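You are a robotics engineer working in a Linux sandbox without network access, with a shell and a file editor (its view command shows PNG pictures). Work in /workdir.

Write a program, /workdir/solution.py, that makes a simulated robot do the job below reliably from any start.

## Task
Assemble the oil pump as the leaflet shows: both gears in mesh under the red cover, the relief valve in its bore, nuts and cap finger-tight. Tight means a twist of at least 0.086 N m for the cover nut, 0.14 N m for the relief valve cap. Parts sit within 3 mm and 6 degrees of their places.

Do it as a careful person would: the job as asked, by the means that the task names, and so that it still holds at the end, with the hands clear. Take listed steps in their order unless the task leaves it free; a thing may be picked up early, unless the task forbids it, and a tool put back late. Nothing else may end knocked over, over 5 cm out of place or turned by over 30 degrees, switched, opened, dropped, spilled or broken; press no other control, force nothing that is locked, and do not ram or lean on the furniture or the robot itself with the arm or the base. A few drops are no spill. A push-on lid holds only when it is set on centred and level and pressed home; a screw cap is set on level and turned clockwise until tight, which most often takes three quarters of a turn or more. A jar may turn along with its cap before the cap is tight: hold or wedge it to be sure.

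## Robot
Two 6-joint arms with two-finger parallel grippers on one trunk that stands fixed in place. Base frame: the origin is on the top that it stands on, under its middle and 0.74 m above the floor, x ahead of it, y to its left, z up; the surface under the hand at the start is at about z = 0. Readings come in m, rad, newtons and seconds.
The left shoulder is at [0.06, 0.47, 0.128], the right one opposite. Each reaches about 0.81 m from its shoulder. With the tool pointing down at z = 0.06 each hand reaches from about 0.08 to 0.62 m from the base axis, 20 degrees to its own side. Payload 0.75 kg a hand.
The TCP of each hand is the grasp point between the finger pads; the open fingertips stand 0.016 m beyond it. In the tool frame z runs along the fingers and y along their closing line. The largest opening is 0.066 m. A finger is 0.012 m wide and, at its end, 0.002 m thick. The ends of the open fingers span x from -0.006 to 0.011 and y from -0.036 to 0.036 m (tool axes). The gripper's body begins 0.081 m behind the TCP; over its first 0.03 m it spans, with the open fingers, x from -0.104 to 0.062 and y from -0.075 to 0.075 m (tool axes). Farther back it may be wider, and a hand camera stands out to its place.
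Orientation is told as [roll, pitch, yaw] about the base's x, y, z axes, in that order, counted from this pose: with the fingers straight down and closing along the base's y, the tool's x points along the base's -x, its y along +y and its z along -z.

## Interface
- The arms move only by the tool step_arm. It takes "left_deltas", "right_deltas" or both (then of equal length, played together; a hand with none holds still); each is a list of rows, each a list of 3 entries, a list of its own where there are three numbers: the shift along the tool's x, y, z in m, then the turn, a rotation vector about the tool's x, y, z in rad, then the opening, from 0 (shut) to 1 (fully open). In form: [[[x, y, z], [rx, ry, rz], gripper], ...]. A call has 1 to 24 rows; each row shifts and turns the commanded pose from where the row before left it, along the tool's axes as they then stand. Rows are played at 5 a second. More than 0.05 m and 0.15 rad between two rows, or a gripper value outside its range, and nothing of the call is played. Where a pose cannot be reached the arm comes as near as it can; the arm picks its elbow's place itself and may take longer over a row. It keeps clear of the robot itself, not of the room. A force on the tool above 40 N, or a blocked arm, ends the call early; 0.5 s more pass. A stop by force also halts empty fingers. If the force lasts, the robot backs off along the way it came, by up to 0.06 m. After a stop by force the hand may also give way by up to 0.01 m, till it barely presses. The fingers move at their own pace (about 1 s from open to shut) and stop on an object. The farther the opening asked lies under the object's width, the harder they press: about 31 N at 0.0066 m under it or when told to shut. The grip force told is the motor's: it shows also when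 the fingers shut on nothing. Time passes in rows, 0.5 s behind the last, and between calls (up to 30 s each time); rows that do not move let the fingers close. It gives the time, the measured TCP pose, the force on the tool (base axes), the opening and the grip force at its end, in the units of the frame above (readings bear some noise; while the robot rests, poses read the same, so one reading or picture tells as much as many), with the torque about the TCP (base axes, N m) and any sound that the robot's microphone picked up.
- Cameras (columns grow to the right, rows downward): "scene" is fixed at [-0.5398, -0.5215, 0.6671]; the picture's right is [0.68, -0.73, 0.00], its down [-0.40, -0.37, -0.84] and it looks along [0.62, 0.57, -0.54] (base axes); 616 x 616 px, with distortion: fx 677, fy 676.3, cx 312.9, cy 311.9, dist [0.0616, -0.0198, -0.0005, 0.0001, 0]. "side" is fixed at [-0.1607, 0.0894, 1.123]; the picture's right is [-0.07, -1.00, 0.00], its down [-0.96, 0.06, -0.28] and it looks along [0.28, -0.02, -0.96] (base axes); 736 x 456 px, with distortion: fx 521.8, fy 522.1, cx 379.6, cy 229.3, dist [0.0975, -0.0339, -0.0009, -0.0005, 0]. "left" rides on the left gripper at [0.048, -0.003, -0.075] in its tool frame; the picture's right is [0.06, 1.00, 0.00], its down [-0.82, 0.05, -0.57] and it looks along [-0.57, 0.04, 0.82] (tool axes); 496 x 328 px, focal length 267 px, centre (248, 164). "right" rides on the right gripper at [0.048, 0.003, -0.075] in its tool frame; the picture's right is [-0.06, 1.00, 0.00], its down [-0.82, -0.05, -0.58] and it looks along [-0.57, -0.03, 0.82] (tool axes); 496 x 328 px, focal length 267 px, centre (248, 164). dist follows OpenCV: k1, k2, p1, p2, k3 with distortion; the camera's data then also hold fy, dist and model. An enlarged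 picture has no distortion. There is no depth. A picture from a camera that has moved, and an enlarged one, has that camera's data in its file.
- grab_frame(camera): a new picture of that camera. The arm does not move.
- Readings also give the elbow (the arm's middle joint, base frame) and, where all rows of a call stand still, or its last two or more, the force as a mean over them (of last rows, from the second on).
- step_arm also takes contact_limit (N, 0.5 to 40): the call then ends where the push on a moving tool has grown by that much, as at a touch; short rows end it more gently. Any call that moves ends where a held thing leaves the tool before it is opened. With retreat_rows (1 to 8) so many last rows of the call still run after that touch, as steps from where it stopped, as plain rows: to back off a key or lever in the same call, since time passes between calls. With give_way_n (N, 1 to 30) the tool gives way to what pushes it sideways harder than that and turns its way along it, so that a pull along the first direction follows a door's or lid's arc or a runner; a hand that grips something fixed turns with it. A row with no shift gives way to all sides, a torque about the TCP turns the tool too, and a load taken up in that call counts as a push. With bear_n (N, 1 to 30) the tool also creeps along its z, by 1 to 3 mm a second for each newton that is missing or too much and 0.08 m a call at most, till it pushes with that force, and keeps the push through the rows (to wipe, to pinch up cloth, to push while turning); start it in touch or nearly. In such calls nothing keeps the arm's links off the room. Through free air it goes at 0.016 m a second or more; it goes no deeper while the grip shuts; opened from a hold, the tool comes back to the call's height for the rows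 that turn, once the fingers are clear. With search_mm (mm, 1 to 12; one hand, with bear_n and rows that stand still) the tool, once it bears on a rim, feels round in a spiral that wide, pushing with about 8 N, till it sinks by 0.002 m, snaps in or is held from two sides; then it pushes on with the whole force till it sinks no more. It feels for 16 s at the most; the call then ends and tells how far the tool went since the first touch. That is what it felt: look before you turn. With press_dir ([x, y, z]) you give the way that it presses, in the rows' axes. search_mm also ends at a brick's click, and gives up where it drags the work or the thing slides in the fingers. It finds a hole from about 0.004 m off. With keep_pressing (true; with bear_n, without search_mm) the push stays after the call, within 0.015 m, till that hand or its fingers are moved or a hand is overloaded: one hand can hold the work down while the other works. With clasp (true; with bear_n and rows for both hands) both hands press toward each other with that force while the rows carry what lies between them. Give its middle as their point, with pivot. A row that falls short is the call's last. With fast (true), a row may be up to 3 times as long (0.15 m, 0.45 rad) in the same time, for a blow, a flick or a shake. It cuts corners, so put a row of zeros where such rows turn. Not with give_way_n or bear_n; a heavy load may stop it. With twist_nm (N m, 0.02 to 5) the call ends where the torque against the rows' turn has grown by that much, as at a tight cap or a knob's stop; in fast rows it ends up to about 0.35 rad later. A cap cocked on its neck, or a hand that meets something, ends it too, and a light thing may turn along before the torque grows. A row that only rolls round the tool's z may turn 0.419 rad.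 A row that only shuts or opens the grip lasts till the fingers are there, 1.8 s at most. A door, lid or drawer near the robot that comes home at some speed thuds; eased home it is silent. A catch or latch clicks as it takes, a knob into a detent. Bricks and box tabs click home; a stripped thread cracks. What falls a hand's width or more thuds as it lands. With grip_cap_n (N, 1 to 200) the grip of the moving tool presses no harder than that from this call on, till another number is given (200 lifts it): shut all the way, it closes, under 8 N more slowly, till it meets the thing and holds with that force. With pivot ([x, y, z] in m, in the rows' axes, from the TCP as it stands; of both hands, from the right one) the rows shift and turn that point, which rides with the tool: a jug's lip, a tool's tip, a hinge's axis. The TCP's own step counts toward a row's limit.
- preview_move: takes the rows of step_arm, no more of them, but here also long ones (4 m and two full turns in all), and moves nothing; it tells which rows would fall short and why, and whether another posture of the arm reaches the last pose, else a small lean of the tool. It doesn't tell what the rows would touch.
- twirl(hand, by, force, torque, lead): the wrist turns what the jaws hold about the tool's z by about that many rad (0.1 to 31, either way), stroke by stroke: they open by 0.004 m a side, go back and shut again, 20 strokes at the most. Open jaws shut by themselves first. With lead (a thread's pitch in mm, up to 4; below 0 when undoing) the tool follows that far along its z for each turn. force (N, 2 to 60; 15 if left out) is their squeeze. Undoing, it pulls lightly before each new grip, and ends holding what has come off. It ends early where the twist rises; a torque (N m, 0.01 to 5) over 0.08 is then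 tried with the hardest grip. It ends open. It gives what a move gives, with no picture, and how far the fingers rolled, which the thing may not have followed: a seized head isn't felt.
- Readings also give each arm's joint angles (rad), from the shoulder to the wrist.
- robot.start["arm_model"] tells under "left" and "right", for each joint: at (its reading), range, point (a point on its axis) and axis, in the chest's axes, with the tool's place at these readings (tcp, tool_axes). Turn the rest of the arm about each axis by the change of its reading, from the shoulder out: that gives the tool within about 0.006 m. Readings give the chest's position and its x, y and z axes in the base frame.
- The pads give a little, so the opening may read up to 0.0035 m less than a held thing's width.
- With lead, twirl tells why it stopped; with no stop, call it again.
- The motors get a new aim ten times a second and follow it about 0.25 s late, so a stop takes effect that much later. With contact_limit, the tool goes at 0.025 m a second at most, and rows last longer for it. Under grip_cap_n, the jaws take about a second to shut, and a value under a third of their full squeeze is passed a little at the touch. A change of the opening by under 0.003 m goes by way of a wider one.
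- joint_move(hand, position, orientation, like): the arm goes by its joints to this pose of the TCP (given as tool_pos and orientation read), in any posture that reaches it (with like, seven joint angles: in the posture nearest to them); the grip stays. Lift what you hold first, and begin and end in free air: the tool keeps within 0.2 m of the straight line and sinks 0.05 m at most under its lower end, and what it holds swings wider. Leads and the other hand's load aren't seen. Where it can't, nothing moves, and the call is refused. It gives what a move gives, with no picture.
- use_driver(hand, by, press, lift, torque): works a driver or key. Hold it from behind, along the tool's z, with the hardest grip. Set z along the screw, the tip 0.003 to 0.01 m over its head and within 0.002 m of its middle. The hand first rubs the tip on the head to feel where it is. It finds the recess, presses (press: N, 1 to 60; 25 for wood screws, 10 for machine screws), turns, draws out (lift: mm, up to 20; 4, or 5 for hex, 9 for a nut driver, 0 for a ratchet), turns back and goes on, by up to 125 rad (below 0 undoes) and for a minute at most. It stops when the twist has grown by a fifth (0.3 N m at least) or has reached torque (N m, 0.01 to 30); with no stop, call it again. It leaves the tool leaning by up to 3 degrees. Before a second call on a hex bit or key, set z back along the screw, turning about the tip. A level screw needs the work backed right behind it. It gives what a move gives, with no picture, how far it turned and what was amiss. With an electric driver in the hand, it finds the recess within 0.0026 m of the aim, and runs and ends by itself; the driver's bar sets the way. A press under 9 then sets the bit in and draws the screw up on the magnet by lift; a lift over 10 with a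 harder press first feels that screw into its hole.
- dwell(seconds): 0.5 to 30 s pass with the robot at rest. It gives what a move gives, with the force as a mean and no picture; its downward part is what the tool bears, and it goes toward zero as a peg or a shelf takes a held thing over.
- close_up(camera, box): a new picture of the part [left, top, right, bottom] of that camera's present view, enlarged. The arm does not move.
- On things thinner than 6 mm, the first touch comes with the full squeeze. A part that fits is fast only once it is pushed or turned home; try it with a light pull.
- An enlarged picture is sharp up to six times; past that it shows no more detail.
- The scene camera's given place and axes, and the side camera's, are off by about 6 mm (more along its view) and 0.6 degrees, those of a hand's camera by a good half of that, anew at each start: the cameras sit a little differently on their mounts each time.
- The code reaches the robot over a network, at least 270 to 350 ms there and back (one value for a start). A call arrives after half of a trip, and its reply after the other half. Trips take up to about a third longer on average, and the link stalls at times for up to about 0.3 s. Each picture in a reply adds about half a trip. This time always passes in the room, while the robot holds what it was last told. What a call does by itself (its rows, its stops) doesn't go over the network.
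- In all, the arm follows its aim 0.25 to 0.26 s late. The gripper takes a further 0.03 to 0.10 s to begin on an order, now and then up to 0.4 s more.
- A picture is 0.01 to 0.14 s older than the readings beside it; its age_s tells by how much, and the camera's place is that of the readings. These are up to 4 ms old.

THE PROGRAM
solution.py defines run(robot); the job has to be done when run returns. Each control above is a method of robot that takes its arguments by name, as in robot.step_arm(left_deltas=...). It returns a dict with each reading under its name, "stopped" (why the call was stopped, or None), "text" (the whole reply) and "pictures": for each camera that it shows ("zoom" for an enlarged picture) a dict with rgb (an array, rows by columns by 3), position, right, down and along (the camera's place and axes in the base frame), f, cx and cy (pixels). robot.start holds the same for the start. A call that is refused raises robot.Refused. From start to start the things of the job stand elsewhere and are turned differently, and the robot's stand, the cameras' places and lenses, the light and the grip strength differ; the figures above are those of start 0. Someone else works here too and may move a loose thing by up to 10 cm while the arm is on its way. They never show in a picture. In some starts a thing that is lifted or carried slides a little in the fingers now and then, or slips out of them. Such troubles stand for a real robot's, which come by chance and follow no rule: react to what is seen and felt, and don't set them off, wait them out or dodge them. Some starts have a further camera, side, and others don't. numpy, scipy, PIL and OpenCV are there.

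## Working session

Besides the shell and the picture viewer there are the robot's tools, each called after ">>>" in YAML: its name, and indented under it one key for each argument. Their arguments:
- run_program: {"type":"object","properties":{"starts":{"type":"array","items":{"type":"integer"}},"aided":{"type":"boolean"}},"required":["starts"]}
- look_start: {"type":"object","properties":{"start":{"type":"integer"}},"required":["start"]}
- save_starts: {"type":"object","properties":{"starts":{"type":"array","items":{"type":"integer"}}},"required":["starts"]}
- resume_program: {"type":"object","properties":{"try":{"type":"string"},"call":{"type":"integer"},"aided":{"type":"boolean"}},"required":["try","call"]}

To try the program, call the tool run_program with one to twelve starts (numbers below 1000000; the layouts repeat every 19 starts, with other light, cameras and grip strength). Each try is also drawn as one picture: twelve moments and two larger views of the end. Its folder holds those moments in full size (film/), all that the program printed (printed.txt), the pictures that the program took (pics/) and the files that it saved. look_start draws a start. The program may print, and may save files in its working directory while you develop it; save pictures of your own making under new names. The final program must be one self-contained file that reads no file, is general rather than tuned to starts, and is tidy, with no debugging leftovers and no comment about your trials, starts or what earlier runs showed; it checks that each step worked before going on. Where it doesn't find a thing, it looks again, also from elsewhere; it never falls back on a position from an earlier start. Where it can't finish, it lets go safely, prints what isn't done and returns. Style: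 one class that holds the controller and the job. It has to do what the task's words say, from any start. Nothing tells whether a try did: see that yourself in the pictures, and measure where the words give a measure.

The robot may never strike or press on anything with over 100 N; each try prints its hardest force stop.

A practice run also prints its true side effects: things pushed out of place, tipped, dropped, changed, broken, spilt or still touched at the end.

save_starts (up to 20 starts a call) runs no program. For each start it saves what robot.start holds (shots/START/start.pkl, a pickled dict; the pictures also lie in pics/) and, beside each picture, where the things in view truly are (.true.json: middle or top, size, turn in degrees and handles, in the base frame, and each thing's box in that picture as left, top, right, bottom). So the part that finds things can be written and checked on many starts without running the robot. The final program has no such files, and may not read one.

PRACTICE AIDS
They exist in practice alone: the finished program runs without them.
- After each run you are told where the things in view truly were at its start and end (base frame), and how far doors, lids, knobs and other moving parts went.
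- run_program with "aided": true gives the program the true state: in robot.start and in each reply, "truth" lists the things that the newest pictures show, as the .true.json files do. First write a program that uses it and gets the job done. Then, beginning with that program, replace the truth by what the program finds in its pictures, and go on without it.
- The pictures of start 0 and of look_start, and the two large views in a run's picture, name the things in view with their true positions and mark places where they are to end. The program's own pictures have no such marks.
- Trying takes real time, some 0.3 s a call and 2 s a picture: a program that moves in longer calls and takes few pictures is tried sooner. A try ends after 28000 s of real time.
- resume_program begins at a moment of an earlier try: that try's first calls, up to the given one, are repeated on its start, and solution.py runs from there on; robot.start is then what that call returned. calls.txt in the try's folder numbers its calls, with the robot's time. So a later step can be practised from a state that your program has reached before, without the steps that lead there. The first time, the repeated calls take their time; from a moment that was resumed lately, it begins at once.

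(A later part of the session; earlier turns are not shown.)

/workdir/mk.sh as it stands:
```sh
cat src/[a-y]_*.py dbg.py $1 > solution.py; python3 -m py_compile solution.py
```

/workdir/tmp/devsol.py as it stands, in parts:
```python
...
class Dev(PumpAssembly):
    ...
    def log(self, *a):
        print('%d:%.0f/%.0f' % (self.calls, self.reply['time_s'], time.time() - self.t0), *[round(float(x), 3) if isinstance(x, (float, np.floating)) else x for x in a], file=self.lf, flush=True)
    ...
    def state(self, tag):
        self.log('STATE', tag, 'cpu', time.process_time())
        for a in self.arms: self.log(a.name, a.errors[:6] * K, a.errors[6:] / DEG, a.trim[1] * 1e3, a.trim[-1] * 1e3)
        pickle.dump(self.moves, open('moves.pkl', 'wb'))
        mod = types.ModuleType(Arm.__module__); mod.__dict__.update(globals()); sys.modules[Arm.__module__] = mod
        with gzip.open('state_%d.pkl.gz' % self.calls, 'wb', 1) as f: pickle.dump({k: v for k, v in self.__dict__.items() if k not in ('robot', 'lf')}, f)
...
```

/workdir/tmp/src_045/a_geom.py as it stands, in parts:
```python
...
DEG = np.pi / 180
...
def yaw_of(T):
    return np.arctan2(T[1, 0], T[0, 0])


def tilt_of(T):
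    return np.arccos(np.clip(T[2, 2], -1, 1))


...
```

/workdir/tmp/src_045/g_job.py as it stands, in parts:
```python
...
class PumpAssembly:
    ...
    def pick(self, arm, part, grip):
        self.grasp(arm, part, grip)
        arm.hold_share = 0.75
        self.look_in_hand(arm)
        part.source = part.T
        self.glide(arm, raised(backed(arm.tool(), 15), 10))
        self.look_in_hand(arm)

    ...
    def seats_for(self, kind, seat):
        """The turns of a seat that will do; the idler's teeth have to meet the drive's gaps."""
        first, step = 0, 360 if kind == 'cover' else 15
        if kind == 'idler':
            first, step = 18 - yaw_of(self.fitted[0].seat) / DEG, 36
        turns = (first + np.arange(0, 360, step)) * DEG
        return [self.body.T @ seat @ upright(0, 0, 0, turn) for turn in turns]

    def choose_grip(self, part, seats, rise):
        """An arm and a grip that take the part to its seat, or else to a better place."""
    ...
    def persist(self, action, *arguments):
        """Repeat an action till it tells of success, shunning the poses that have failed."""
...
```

View /workdir/tmp/m046.png

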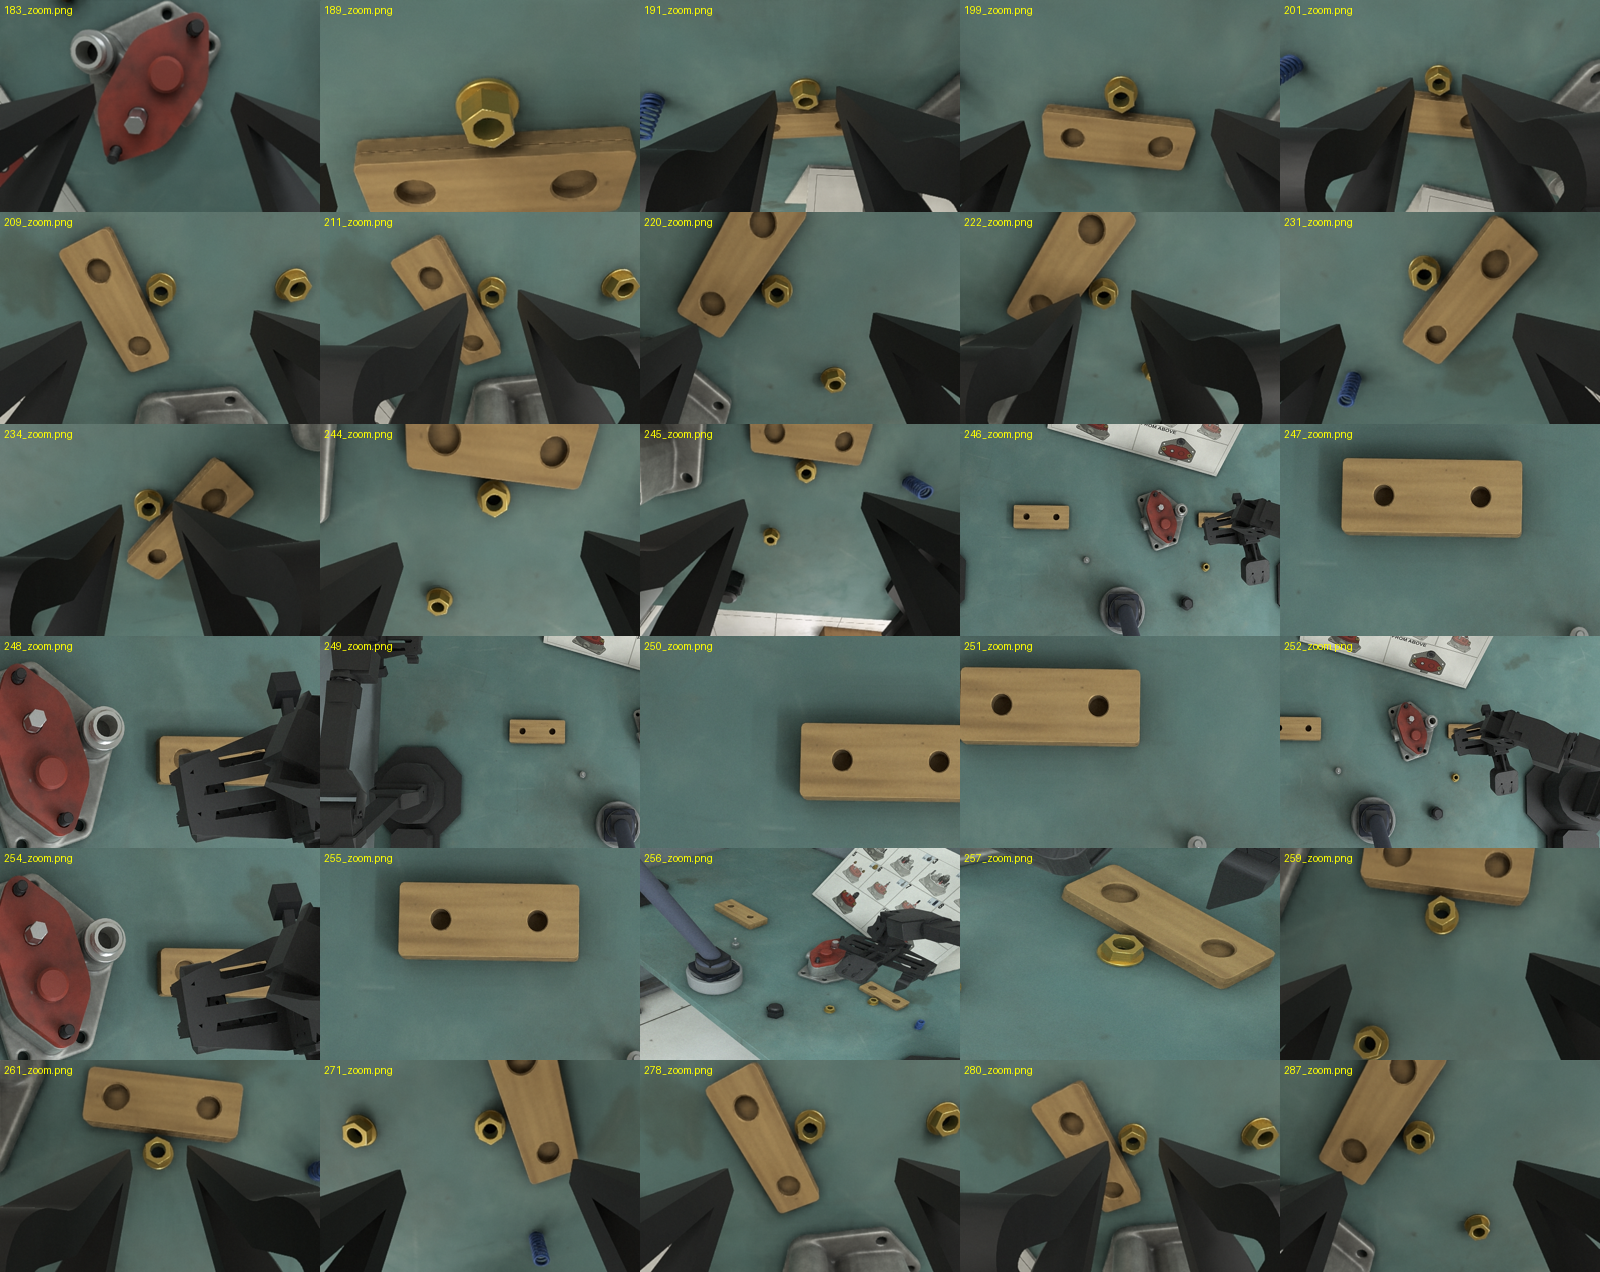

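```bash
cd /workdir && grep -n "rack" src/*.py; cat src/e_find.py | sed -n 1,118p; cat dbg.py
```

```text
src/b_shapes.py:241:def rack_shape(length, width, height, hole_x):
src/b_shapes.py:255:          'gear rack': rack_shape(125, 46, 26, 34.5), 'valve rack': rack_shape(85, 29, 15, 25)}
src/b_shapes.py:268:        if 'rack' in kind:
src/f_bench.py:126:        heights = np.arange(1 if part is self.body or 'rack' in part.kind else 85)
src/g_job.py:241:        size = 2 if 'rack' in part.kind else part.shape.reach
src/g_job.py:403:                 if part.landmark is not None and 'rack' not in part.kind]
src/g_job.py:467:                    reach = part.shape.reach * ('rack' not in part.kind) + 25
src/g_job.py:599:        fixed = self.bench.obstacles([part for part in self.bench.parts if 'rack' not in part.kind])
# ------------------------------------------------------------- finding things

def sheet(x, up):
    """A point of the leaflet's face, by its x and its share of the way up."""
    return np.array([x, -96 + 139 * up, 265 * up])


def leaflet_shape():
    s = Shape('white', 1, 2 * np.pi, 4)
    for up in (0, 0.32, 0.61, 1):
        s.line(sheet(-210, up), sheet(210, up))
    for x, top in ((-210, 1), (0, 0.9), (210, 1)):
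        s.line(sheet(x, 0), sheet(x, top))
    return s


LEAFLET = leaflet_shape()
LEAFLET_POINTS = np.array([point for x in np.linspace(-210, 210, 29) for up in np.linspace(0, 1, 21)
                           for point in (sheet(x, up), (x, 192 * up - 96, 0))])
WHOLE_VIEW = None
BENCH_CELLS = np.mgrid[-60:450:10, -540:541:10, 0:1].reshape(3, -1).T.astype(float)


def cells_near(T, distance):
    return np.linalg.norm(BENCH_CELLS[:, :2] - T[:2, 3], axis=1) < distance


def colour_masks(view):
    """Sort the pixels by how they differ from the green bench around them."""
    r, g, b = cv2.split(np.log(cv2.GaussianBlur(view.rgb.astype(np.float32), (0, 0), 1.0) + 6))
    tones = np.dstack([r - g, b - g, g])
    u, v = view.project(BENCH_CELLS[view.open_to(BENCH_CELLS)]).astype(int).T
    samples = tones[v, u] if len(u) > 20 else tones[::8, ::8].reshape(-1, 3)
    tones -= np.median(samples[samples[:, 0] <= np.percentile(samples[:, 0], 40)], axis=0)
    green = np.float32((tones[..., 0] < 0.15) & (tones[..., 1] < 0.2))
    green = cv2.erode(green, None, iterations=2)[..., None]
    window = (int(60 * view.scale(view.on_plane(view.size / 2, 0))) + 9,) * 2
    tones -= cv2.blur(tones * green, window) / (cv2.blur(green, window)[..., None] + 0.01)
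    red, blue, light = cv2.split(tones)
    masks = {'red': (red > 0.65) & (red + 1.2 * blue > 0.4),
             'brass': (red > 0.3) & (blue < -0.15) & (red + 1.2 * blue <= 0.4),
             'blue': blue > 0.25,
             'white': (red > 0.15) & (light > 0.15) & (red < 0.65),
             'thing': (red + 0.1 * np.abs(light) > 0.13) | (blue > 0.2)}
    masks['grey'] = masks['thing'] & ~(masks['red'] | masks['brass'] | masks['blue'])
    return masks


def find_leaflet(view):
    """Match the leaflet, by its white rim and its three red drawings."""
    masks = colour_masks(view)
    white, red = (cv2.blur(masks[name].astype(np.float32), (5, 5)) for name in ('white', 'red'))
    probes = [(red, x, up, 4) for x, up in ((150, 0.78), (-100, 0.19), (100, 0.13))]
    for rim, weight in ((-10, 1), (14, -1)):
        probes += [(white, x, up, weight)
                   for x in (-180, -30, 30, 180) for up in (-rim / 300, 1 + rim / 300)]
        probes += [(white, x, up, weight)
                   for x in (210 + rim, -210 - rim) for up in (0.1, 0.28, 0.45, 0.75)]
    cells = np.mgrid[-800:900:8, -900:900:8].transpose(1, 2, 0).astype(float)
    maps, points, tries = [], [], []
    for mask, x, up, weight in probes:
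        points.append(sheet(x, up))
        pixels = view.project(np.insert(cells, 2, points[-1][2], 2))
        maps.append(weight * cv2.remap(mask, np.float32(pixels), None, cv2.INTER_LINEAR))
    for yaw in np.arange(0, 360, 3) * DEG:
        offsets = (apply(upright(0, 0, 0, yaw), points) / 8).round().astype(int)
        total = sum(m[35 + i:i - 35, 35 + j:j - 35] for m, (i, j, _) in zip(maps, offsets))
        i, j = np.unravel_index(total.argmax(), total.shape)
        tries.append((total.max(), upright(*cells[i + 35, j + 35], 0, yaw)))
    score, T = max(tries, key=lambda t: t[0])
    match = refine(LEAFLET, T, [view], [20, 20, 8, 0.01, 0.01, 0.1], (16, 10, 6, 4))
    match.score = score  #DBG
    return match if score > 10 else Match(T)


def blots(view, mask):
    """The patches of a mask that nothing known explains: their middles and sizes in pixels."""
    mask = cv2.morphologyEx(np.uint8(mask), cv2.MORPH_OPEN, np.ones((3, 3), np.uint8))
    pixels = np.argwhere(mask[::2, ::2])[:, ::-1] * 2
    points = view.on_plane(pixels, -0.5)
    keep = ((points > BENCH_CELLS.min(0) - 20) & (points < BENCH_CELLS.max(0) + 20)).all(1)
    keep[keep] = view.open_to(points[keep])
    left = np.zeros_like(mask[::2, ::2])
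    left[tuple(pixels[keep].T[::-1] // 2)] = 1
    left = cv2.erode(left, np.ones((2, 2), np.uint8))
    _, _, stats, middles = cv2.connectedComponentsWithStats(left)
    found = []
    for (*_, width, height, count), pixel in zip(stats[1:], 2 * middles[1:] - 1):
        area = 4 * (count + width + height)
        if area > 40 * view.scale(view.on_plane(pixel, 10)) ** 2 and count > 0.22 * width * height:
            found.append((pixel, area))
    return sorted(found, key=lambda blot: -blot[1])


def overlap(view, masks, shape, T):
    """How well a shape at T covers pixels of its colour, with none round it, and how many."""
    corners = view.project(apply(T, shape.edges[::5, :3]))
    step = int(np.ptp(corners, axis=0).max() / 40) + 1
    left, top = np.maximum(corners.min(0) - 7 * step, 0).astype(int)
    right, bottom = np.minimum(corners.max(0) + 7 * step, view.size).astype(int)
    if right <= left or bottom <= top:
        return 0.0, 0.0
    v, u = np.mgrid[top:bottom:step, left:right:step]
    eye = view.T[:3, 3]
    distance = np.linalg.norm(apply(T, EZ * shape.height / 2) - eye)
    points = eye + view.rays(np.c_[u.ravel(), v.ravel()]) * distance
    seen = view.open_to(points).reshape(u.shape)
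    inside = shape.hides(apply(inv(T), 2 * points - eye), apply(inv(T), eye)).reshape(u.shape)
    away = cv2.distanceTransform(np.uint8(~inside), cv2.DIST_L2, 3)
    rim = seen & (away > 1.5) & (away < 6)
    filled = (masks['thing'][v, u] * 1.0 + masks[shape.colour][v, u]) / 2
    if (seen & inside).sum() <= 0.6 * inside.sum() or not rim.any():
        return 0.0, 0.0
    covered = filled[seen & inside]
    return covered.mean() - filled[rim].mean(), covered.sum() * step ** 2


def best_top(view, shape, guesses, height, least):
import pickle, time, traceback, types, sys, gzip
np.set_printoptions(precision=2, suppress=True, linewidth=200)
K = np.array([1, 1, 1, 57.3, 57.3, 57.3])
NAMES={'oil pump body':'body','drive gear':'drive','idler gear':'idler','pump cover':'cover','cover nut':'nut','relief plunger':'plunger','relief spring':'spring','relief valve cap':'cap'}
def true_pose(t):
    k=NAMES[t['name']]; c=np.array(t['centre'])*1000
    T=upright(c[0],c[1],t['foot_top_z'][0]*1000,t['yaw']*DEG)
    if k=='body': T=T@pose((0,-11.5,0))
    return T
class Dev(PumpAssembly):
    def __init__(self, robot):
        self.reply = robot.start; self.moves = []; self.n = 0; self.t0 = time.time(); self.lf = open('log.txt', 'w'); self.last = set(); self.calls = 0
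        super().__init__(robot)
    def order(self, *a, **k):
        self.calls += 1
        return super().order(*a, **k)
    def log(self, *a):
        print('%d:%.0f/%.0f' % (self.calls, self.reply['time_s'], time.time() - self.t0), *[round(float(x), 3) if isinstance(x, (float, np.floating)) else x for x in a], file=self.lf, flush=True)
    def note(self, reply):
        self.calls += 1
        for t in reply.get('truth') or ():
            key = t['name'], tuple(t['centre']), t.get('yaw'), t.get('tilt')
            if key not in self.last and t['name'] not in NAMES: self.last.add(key); self.log('    TRUE other', *key)
            if key not in self.last and t['name'] in NAMES:
                self.last.add(key); self.log('    TRUE', NAMES[t['name']], true_pose(t)[:3, 3], t['yaw'], t['tilt'])
    def show(self, name, view, part, match):
        self.n += 1
        T = match.T if name.startswith(('lost', 'onbody')) else part.T
        self.log('#%d' % self.n, name, 'share', match.share, match.count, 'T', T[:3, 3], 'yaw %.1f tilt %.1f' % (yaw_of(T) / DEG, tilt_of(T) / DEG), 'lm', part.landmark)
        im = view.rgb[:, :, ::-1].copy()
        for u, v in view.outline(part.shape, T)[2][::2]: im[int(round(v)), int(round(u))] = (0, 255, 0)
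        cv2.imwrite('v%03d_%s.jpg' % (self.n, name.replace(' ', '')), im)
    def state(self, tag):
        self.log('STATE', tag, 'cpu', time.process_time())
        for a in self.arms: self.log(a.name, a.errors[:6] * K, a.errors[6:] / DEG, a.trim[1] * 1e3, a.trim[-1] * 1e3)
        pickle.dump(self.moves, open('moves.pkl', 'wb'))
        mod = types.ModuleType(Arm.__module__); mod.__dict__.update(globals()); sys.modules[Arm.__module__] = mod
        with gzip.open('state_%d.pkl.gz' % self.calls, 'wb', 1) as f: pickle.dump({k: v for k, v in self.__dict__.items() if k not in ('robot', 'lf')}, f)
    @classmethod
    def load(cls, robot, path):
        mod = types.ModuleType(Arm.__module__); mod.__dict__.update(globals()); sys.modules[Arm.__module__] = sys.modules['<run_path>'] = mod
        j = cls.__new__(cls); j.__dict__.update(pickle.load(gzip.open(path))); j.robot = robot; j.lf = open('log.txt', 'w'); j.t0 = time.time()
        return j
```

```bash
cd /workdir && python3 - <<'E'
from PIL import Image, ImageDraw
import glob
fs=sorted(glob.glob('runs/046_start434693/pics/*.png'))
sel=fs[4:39]
W,H=320,212
im=Image.new('RGB',(W*5,H*7))
for i,f in enumerate(sel):
    p=Image.open(f).convert('RGB').resize((W,H)); ImageDraw.Draw(p).text((4,4),f.split('/')[-1],fill=(255,255,0))
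    im.paste(p,((i%5)*W,(i//5)*H))
im.save('tmp/m046b.png')
E
```

```text
(no output)
```

View /workdir/tmp/m046b.png

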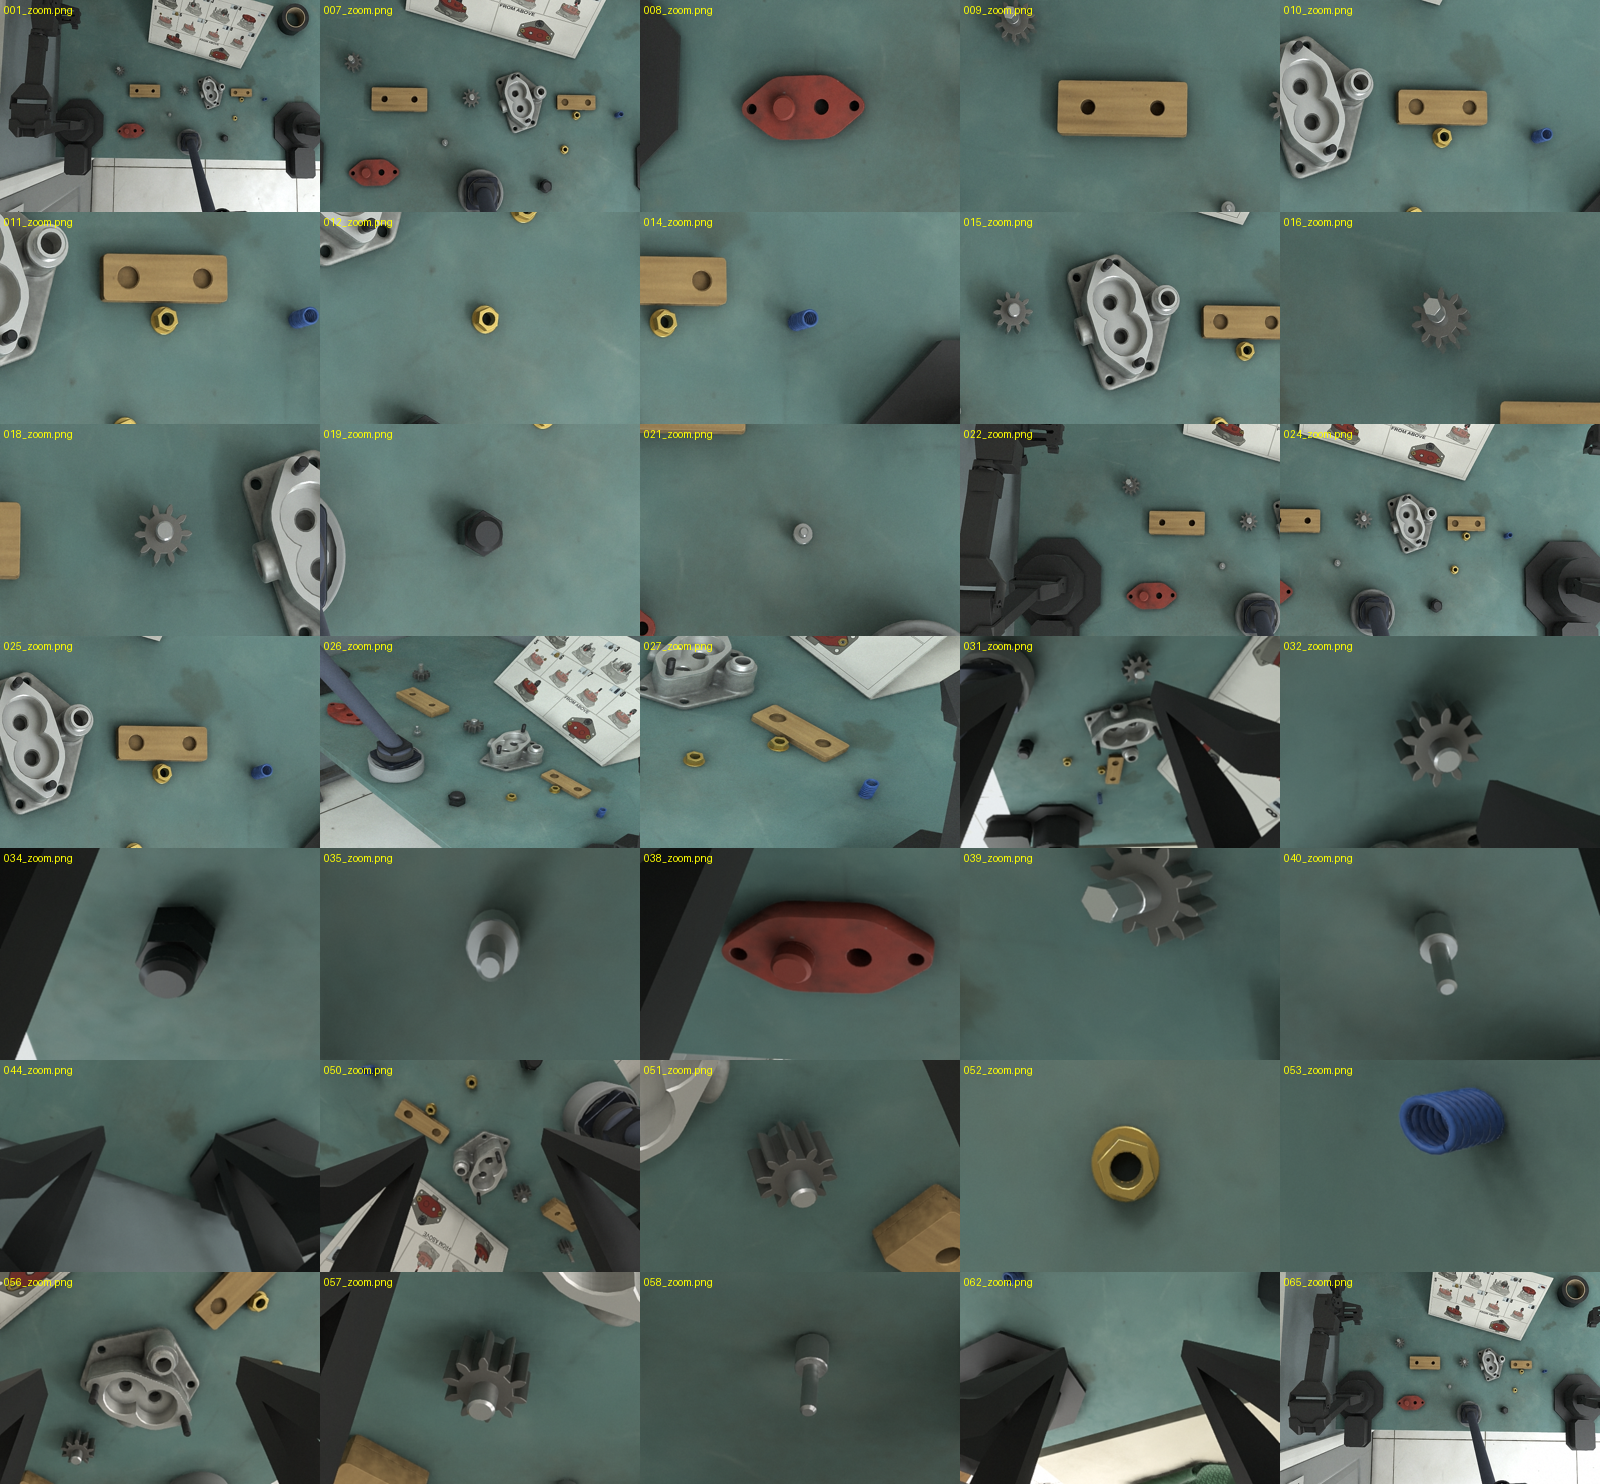

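```bash
cd /workdir && cat > nutpick.py <<'E'
def run(robot):
    j=Dev(robot)
    def places():
        for p in j.bench.parts: j.log('   AT', p.kind, None if p.T is None else (p.T[:3,3], round(yaw_of(p.T)/DEG), round(tilt_of(p.T)/DEG)), p.landmark)
    try:
        j.persist(j.survey); j.state('surveyed'); places()
        part, seat, engage = j.steps[3]
        for k in range(2):
            try:
                arm, grip = j.choose_grip(part, j.seats_for(part.kind, seat), engage + 27)
                j.pick(arm, part, grip); print('picked', k); break
            except Setback as s:
                j.log('SETBACK', s); print(s); places(); j.state('fail')
    except Exception as e: print(repr(e)); j.log(traceback.format_exc())
    j.state('end')
E
sh mk.sh nutpick.py
```

```text
(no output)
```

>>> run_program:
  starts: [434693]
  aided: true

```text
start 434693: the program ran to its end; ended at 154 s after 72 calls; force stops 0; side effects: none; picture: runs/047_start434693/film.png
truly, at the start (base frame, m): oil pump body middle [0.203, -0.097, 0.039], turned -161.0 degrees; drive gear middle [0.279, 0.298, 0.035], turned 143.0 degrees; idler gear middle [0.203, 0.023, 0.025], turned 164.0 degrees; pump cover middle [0.04, 0.247, 0.013], turned 92.0 degrees; relief plunger middle [0.107, 0.082, 0.018], turned -33.0 degrees; relief spring middle [0.174, -0.326, 0.014], turned 67.0 degrees; cover nut middle [0.172, -0.228, 0.006], turned 131.0 degrees; cover nut middle [0.096, -0.2, 0.006], turned 173.0 degrees; relief valve cap middle [0.016, -0.151, 0.017], turned 121.0 degrees; duct tape middle [0.5, -0.45, 0.024], turned -78.0 degrees
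truly, at the end (base frame, m): oil pump body middle [0.203, -0.097, 0.039], turned -161.0 degrees; drive gear middle [0.279, 0.298, 0.035], turned 143.0 degrees; idler gear middle [0.203, 0.023, 0.025], turned 164.0 degrees; pump cover middle [0.04, 0.247, 0.013], turned 92.0 degrees; relief plunger middle [0.107, 0.082, 0.018], turned -33.0 degrees; relief spring middle [0.174, -0.326, 0.014], turned 67.0 degrees; cover nut middle [0.172, -0.228, 0.006], turned 131.0 degrees; cover nut middle [0.096, -0.2, 0.006], turned 173.0 degrees; relief valve cap middle [0.016, -0.151, 0.017], turned 121.0 degrees; leaflet middle [0.444, -0.047, 0.133], turned -104.0 degrees; duct tape middle [0.5, -0.45, 0.024], turned -78.0 degrees
the fingers did not close well on the nut
the fingers did not close well on the nut
```

```bash
cd /workdir && cp tmp/cand_046.py solution.py; cat runs/047_start434693/log.txt | cut -c1-170; sed -n 236,286p src/b_shapes.py
```

```text
1:0/1     TRUE body [199.26 -86.13   0.  ] -161.0 0
1:0/1     TRUE drive [279. 298.   0.] 143.0 0
1:0/1     TRUE idler [203.  23.   0.] 164.0 0
1:0/1     TRUE cover [ 40. 247.   0.] 92.0 0
1:0/1     TRUE plunger [107.  82.   0.] -33.0 0
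1:0/1     TRUE spring [ 174. -326.    0.] 67.0 0
1:0/1     TRUE nut [ 172. -228.    0.] 131.0 0
1:0/1     TRUE nut [  96. -200.    0.] 173.0 0
1:0/1     TRUE cap [  16. -151.    0.] 121.0 0
1:0/1     TRUE other duct tape (0.5, -0.45, 0.024) -78.0 0
1:0/1 LEAFLET side 0.862 [435.68 -46.24   2.84] -104.967
1:0/1 fingers 0.952
1:0/1 ANCHOR left [0. 0. 0. 0. 0. 0.]
3:4/3 travel left 4 [330. 470. 170.] [ 0.31  0.72  0.36 -0.18 -0.09  0.23]
3:4/3 fingers 0.944
3:4/3 ANCHOR right [0. 0. 0. 0. 0. 0.]
5:8/4 travel right 4 [ 330. -470.  170.] [ 1.07  1.44 -0.22  0.18  0.01 -0.11]
6:8/5     TRUE other leaflet (0.444, -0.047, 0.133) -104.0 0
7:8/7 #1 found_cover share 0.895 590 T [ 38.12 247.62   0.02] yaw 91.9 tilt 0.0 lm 0
7:8/7 found by side [0.56 0.89 0.99 3.01]
8:8/9 #2 found_gear rack share 0.72 404 T [197.64 189.35   0.14] yaw 89.5 tilt 0.0 lm 1
8:8/9 found by side [0.55 0.72 1.   2.82]
10:8/13 #3 found_nut share 0.897 445 T [ 164.59 -230.98   -0.01] yaw 10.2 tilt 0.0 lm 2
10:8/13 found by side [0.53 0.9  0.82 2.76]
11:8/15 #4 found_nut share 0.935 434 T [  89.   -203.85   -0.02] yaw 51.9 tilt 0.0 lm 3
11:8/15 found by side [0.51 0.94 0.85 2.8 ]
12:8/17 #5 found_spring share 0.927 356 T [ 165.25 -328.69   -0.01] yaw 0.9 tilt 0.0 lm 4
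12:8/17 found by side [0.63 0.93 0.94 3.14]
13:8/20 #6 found_body share 0.834 1358 T [194.09 -87.65  -0.05] yaw -161.3 tilt 0.0 lm 5
13:8/20 found by side [0.49 0.83 0.99 2.81]
14:8/26 #7 found_drive share 0.796 726 T [277.47 297.43   0.  ] yaw 142.1 tilt 0.0 lm 6
14:8/26 found by side [0.33 0.8  0.97 2.42]
15:8/32 #8 found_idler share 0.837 509 T [200.18  22.93  -0.01] yaw 19.8 tilt 0.0 lm 7
15:8/32 found by side [0.43 0.84 0.88 2.58]
16:8/38 #9 found_cap share 0.834 380 T [  11.24 -150.3    -0.03] yaw 60.1 tilt 0.0 lm 8
16:8/38 found by side [0.43 0.83 0.81 2.5 ]
17:8/41 #10 found_plunger share 0.905 231 T [104.51  83.01  -0.02] yaw -0.9 tilt 0.0 lm 9
17:8/41 found by side [0.52 0.9  0.96 2.9 ]
22:8/48 #11 found_valve rack share 0.691 317 T [ 188.59 -222.47   -0.06] yaw 90.3 tilt 0.0 lm 10
22:8/48 found by scene [0.39 0.69 0.97 2.43]
24:46/53 travel left 4 [125.99  95.77 230.  ] [-0.59 -1.17 -0.21 -0.23 -0.06 -0.1 ]
25:46/57 #12 look_body share 0.786 1178 T [204.62 -86.41   0.05] yaw -161.3 tilt 0.0 lm 5
26:46/59 #13 look_idler share 0.783 600 T [208.89  23.68  -0.17] yaw 20.0 tilt 0.0 lm 7
27:46/60 #14 look_cap share 0.899 493 T [  19.48 -150.12   -0.45] yaw 60.2 tilt 0.0 lm 8
28:46/60 #15 look_plunger share 0.827 214 T [112.32  82.94   0.01] yaw 0.2 tilt 0.0 lm 9
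29:56/62 travel left 4 [277.96 158.72 230.  ] [ 0.05  1.08  5.9  -0.67 -0.39 -0.2 ]
30:56/63 #16 look_cover share 0.925 691 T [ 47.95 248.41   0.02] yaw 91.6 tilt 0.0 lm 0
31:56/64 #17 look_drive share 0.839 609 T [288.26 297.55   0.06] yaw 141.9 tilt 0.0 lm 6
32:56/65 #18 look_plunger share 0.813 348 T [113.94  82.58  -0.05] yaw -0.0 tilt 0.0 lm 9
34:68/69 travel left 4 [280. 400. 170.] [-0.69  0.64 -0.51  0.2   0.38 -0.  ]
35:68/69 WALL left True 0.338
36:74/71 travel left 4 [330. 470. 170.] [ 0.82 -0.34 -0.69  0.06  0.06 -0.22]
38:80/74 travel right 4 [ 107.75 -199.18  230.  ] [-0.27  0.28 -0.46  0.27  0.01  0.2 ]
39:80/75 #19 look_body share 0.846 1393 T [202.85 -86.27   0.03] yaw -161.6 tilt 0.0 lm 5
40:80/76 #20 look_idler share 0.819 692 T [208.18  22.25   0.13] yaw 19.6 tilt 0.0 lm 7
41:80/77 #21 look_nut share 0.937 378 T [  98.18 -198.76    0.11] yaw 52.9 tilt 0.0 lm 3
42:80/78 #22 look_spring share 0.793 352 T [ 174.14 -325.91    0.03] yaw -2.0 tilt 0.0 lm 4
43:89/80 travel right 4 [ 277.96 -158.72  230.  ] [ 0.91  0.34  0.61  0.26 -0.09  0.19]
44:89/81 #23 look_body share 0.822 1437 T [204.67 -85.29  -0.  ] yaw -161.5 tilt 0.0 lm 5
45:89/82 #24 look_idler share 0.803 674 T [209.92  23.31  -0.11] yaw 20.0 tilt 0.0 lm 7
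46:89/83 #25 look_plunger share 0.844 346 T [114.62  83.53   0.12] yaw 0.5 tilt 0.0 lm 9
48:100/87 travel right 4 [ 280. -400.  170.] [-1.25 -0.76 -1.39 -0.18  0.08 -0.51]
49:100/87 WALL right False 0.738
50:106/89 travel right 4 [ 330. -470.  170.] [-0.39 -0.42 -0.21  0.01  0.14 -0.02]
51:106/90 LEAFLET side 1.0 [459.6  -51.61   0.82] -103.917
51:106/90 STATE surveyed cpu 32.068
51:106/90 left [ 1.07  0.59 -4.66  0.14 -0.26 -0.16] [ 0.45 -0.06  0.04 -1.64 -2.33 -2.04  0.   -0.   -0.01  0.02 -0.04  0.  ] [ 0.66 -2.21 -2.26 -0.36 -0.1  -1.39] [ 0.0
51:106/90 right [-1.14 -1.91  0.12 -0.14  0.26  0.19] [-1.5  -0.34  0.08  3.47 -1.35  1.11  0.   -0.    0.01 -0.01 -0.01  0.  ] [ 0.27 -1.03  1.69  0.4  -3.16  0.04] [-0.
51:106/90    AT body (array([204.99, -84.76,   0.  ]), -161, 0) 5
51:106/90    AT drive (array([287.98, 298.87,   0.  ]), 142, 0) 6
51:106/90    AT idler (array([210.18,  23.95,   0.  ]), 20, 0) 7
51:106/90    AT cover (array([ 48.31, 249.36,   0.  ]), 92, 0) 0
51:106/90    AT nut (array([ 176.86, -227.42,    0.  ]), 10, 0) 2
51:106/90    AT plunger (array([114.62,  83.53,   0.12]), 0, 0) 9
51:106/90    AT spring (array([ 178.04, -324.9 ,    0.  ]), -1, 0) 4
51:106/90    AT cap (array([  21.51, -148.58,    0.  ]), 60, 0) 8
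51:106/90    AT gear rack (array([209.79, 190.96,   0.  ]), 90, 0) 1
51:106/90    AT valve rack (array([ 189.47, -222.74,    0.  ]), 91, 0) 10
51:106/90    AT nut (array([ 101.26, -197.96,    0.  ]), 53, 0) 3
51:106/97 PLAN nut right 120.0 lean 36.0 direct False
53:122/103 travel right 4 [ 138.66 -227.58   62.5 ] [ 1.08  0.52  0.16 -0.1  -0.39  0.16]
54:122/104 #26 look_nut share 0.88 258 T [ 167.54 -227.11   11.84] yaw 10.3 tilt 1.5 lm None
55:125/105 settle 1 [ 0.42  0.36 -0.26 -0.1  -0.45  0.24]
56:125/106 #27 look_nut share 0.835 284 T [ 167.93 -226.84   10.32] yaw 9.4 tilt 4.4 lm None
57:127/106 settle 1 [-0.2   0.42 -0.45  0.05 -0.07 -0.21]
58:129/107 gap 0.0 force 19.4
61:134/109 SETBACK the fingers did not close well on the nut
61:134/109    AT body (array([204.99, -84.76,   0.  ]), -161, 0) 5
61:134/109    AT drive (array([287.98, 298.87,   0.  ]), 142, 0) 6
61:134/109    AT idler (array([210.18,  23.95,   0.  ]), 20, 0) 7
61:134/109    AT cover (array([ 48.31, 249.36,   0.  ]), 92, 0) 0
61:134/109    AT nut (array([ 167.93, -226.84,   10.32]), 9, 4) None
61:134/109    AT plunger (array([114.62,  83.53,   0.12]), 0, 0) 9
61:134/109    AT spring (array([ 178.04, -324.9 ,    0.  ]), -1, 0) 4
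61:134/109    AT cap (array([  21.51, -148.58,    0.  ]), 60, 0) 8
61:134/109    AT gear rack (array([209.79, 190.96,   0.  ]), 90, 0) 1
61:134/109    AT valve rack (array([ 189.47, -222.74,    0.  ]), 91, 0) 10
61:134/109    AT nut (array([ 101.26, -197.96,    0.  ]), 53, 0) 3
61:134/109 STATE fail cpu 39.396
61:134/109 left [ 1.07  0.59 -4.66  0.14 -0.26 -0.16] [ 0.45 -0.06  0.04 -1.64 -2.33 -2.04  0.   -0.   -0.01  0.02 -0.04  0.  ] [ 0.66 -2.21 -2.26 -0.36 -0.1  -1.39] [ 0.
61:134/109 right [-1.14 -1.91  0.12 -0.14  0.26  0.19] [-1.5  -0.34  0.08  3.47 -1.35  1.11  0.   -0.    0.01 -0.01 -0.01  0.  ] [ 3.06  3.74 -0.06 -2.52 -0.93  6.35] [ 2
61:134/109 PLAN nut right 0.0 lean 0.0 direct True
62:139/111 travel right 4 [ 163.24 -226.94   81.54] [-0.07  1.46  0.89  0.39  0.14  0.27]
63:139/112 #28 look_nut share 0.903 268 T [ 171.68 -227.55   14.79] yaw 9.9 tilt 1.2 lm None
66:145/114 settle 3 [ 0.82 -0.26  0.86  0.13 -0.12 -0.2 ]
67:145/115 #29 look_nut share 0.896 346 T [ 172.24 -227.61   14.73] yaw 10.4 tilt 0.8 lm None
68:147/116 settle 1 [-0.5  -0.37 -0.56  0.12  0.2  -0.08]
69:148/116 gap 0.0 force 19.7
72:154/118 SETBACK the fingers did not close well on the nut
72:154/118    AT body (array([204.99, -84.76,   0.  ]), -161, 0) 5
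72:154/118    AT drive (array([287.98, 298.87,   0.  ]), 142, 0) 6
72:154/118    AT idler (array([210.18,  23.95,   0.  ]), 20, 0) 7
72:154/118    AT cover (array([ 48.31, 249.36,   0.  ]), 92, 0) 0
72:154/118    AT nut (array([ 172.24, -227.61,   14.73]), 10, 1) None
72:154/118    AT plunger (array([114.62,  83.53,   0.12]), 0, 0) 9
72:154/118    AT spring (array([ 178.04, -324.9 ,    0.  ]), -1, 0) 4
72:154/118    AT cap (array([  21.51, -148.58,    0.  ]), 60, 0) 8
72:154/118    AT gear rack (array([209.79, 190.96,   0.  ]), 90, 0) 1
72:154/118    AT valve rack (array([ 189.47, -222.74,    0.  ]), 91, 0) 10
72:154/118    AT nut (array([ 101.26, -197.96,    0.  ]), 53, 0) 3
72:154/118 STATE fail cpu 39.968
72:154/118 left [ 1.07  0.59 -4.66  0.14 -0.26 -0.16] [ 0.45 -0.06  0.04 -1.64 -2.33 -2.04  0.   -0.   -0.01  0.02 -0.04  0.  ] [ 0.66 -2.21 -2.26 -0.36 -0.1  -1.39] [ 0.
72:154/118 right [-1.14 -1.91  0.12 -0.14  0.26  0.19] [-1.5  -0.34  0.08  3.47 -1.35  1.11  0.   -0.    0.01 -0.01 -0.01  0.  ] [ 1.51  4.16 -1.99  1.29 -0.95  3.36] [ 0
72:154/118 STATE end cpu 40.047
72:154/118 left [ 1.07  0.59 -4.66  0.14 -0.26 -0.16] [ 0.45 -0.06  0.04 -1.64 -2.33 -2.04  0.   -0.   -0.01  0.02 -0.04  0.  ] [ 0.66 -2.21 -2.26 -0.36 -0.1  -1.39] [ 0.
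72:154/118 right [-1.14 -1.91  0.12 -0.14  0.26  0.19] [-1.5  -0.34  0.08  3.47 -1.35  1.11  0.   -0.    0.01 -0.01 -0.01  0.  ] [ 1.51  4.16 -1.99  1.29 -0.95  3.36] [ 0
        s.fill(ring(radius), 0, z)
        s.loop(ring(radius), z)
    return s


def rack_shape(length, width, height, hole_x):
    s = Shape('brass', length / 2 + 3, np.pi, 1.5)
    outline = ring(1, corners=8)[1::2] * (length, width) / np.sqrt(2)
    s.fill(outline, 0, height)
    s.uprights(outline, 0, height)
    s.loop(outline, 0)
    for loop in (outline, ring(7.3, hole_x), ring(7.3, -hole_x)):
        s.loop(loop, height)
    return s


SHAPES = {'body': body_shape(), 'drive': gear_shape(True), 'idler': gear_shape(False),
          'cover': cover_shape(), 'nut': nut_shape(), 'plunger': plunger_shape(),
          'spring': spring_shape(), 'cap': cap_shape(),
          'gear rack': rack_shape(125, 46, 26, 34.5), 'valve rack': rack_shape(85, 29, 15, 25)}
GEARS = 'drive', 'idler'
# The tilts, in degrees, at which each kind can rest on the bench.
RESTS = {'drive': (0, 44, 90, 112), 'idler': (0, 44, 90), 'plunger': (0, 90), 'spring': (0, 90),
         'nut': (0, 105, 180), 'cap': (0, 90, 180)}


class Part:
    """A thing on the bench and what is known of it."""

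    def __init__(self, kind):
        self.kind, self.shape = kind, copy.copy(SHAPES[kind])
        points = self.shape.edges[:, :3]
        if 'rack' in kind:
            points = np.vstack([points * (1, share, 1) for share in (1, 0.6, 0.2)])
        self.cloud = points[np.unique((points / 3).round(), axis=0, return_index=True)[1]]
        self.box = np.c_[points.min(0), points.max(0)]
        self.solid = Solid(corners_of(self.box))
        self.T = None         # its pose, while that is known
        self.landmark = None  # its index in the calibration, while it stands on the bench
        self.source = None    # the pose from which it was last picked up
        self.seat = None      # its pose in the body's frame, once it is in

    def middle(self, T):
        return apply(T, self.box.mean(1))

    def resting(self, tilt, yaw):
        """Its pose at rest on the bench, with its middle over the origin."""
        T = upright(0, 0, 0, yaw) @ pose(rotation=rot(EX * tilt * DEG))
        return pose(-np.r_[self.middle(T)[:2], apply(T, self.cloud)[:, 2].min() * bool(tilt)]) @ T
```

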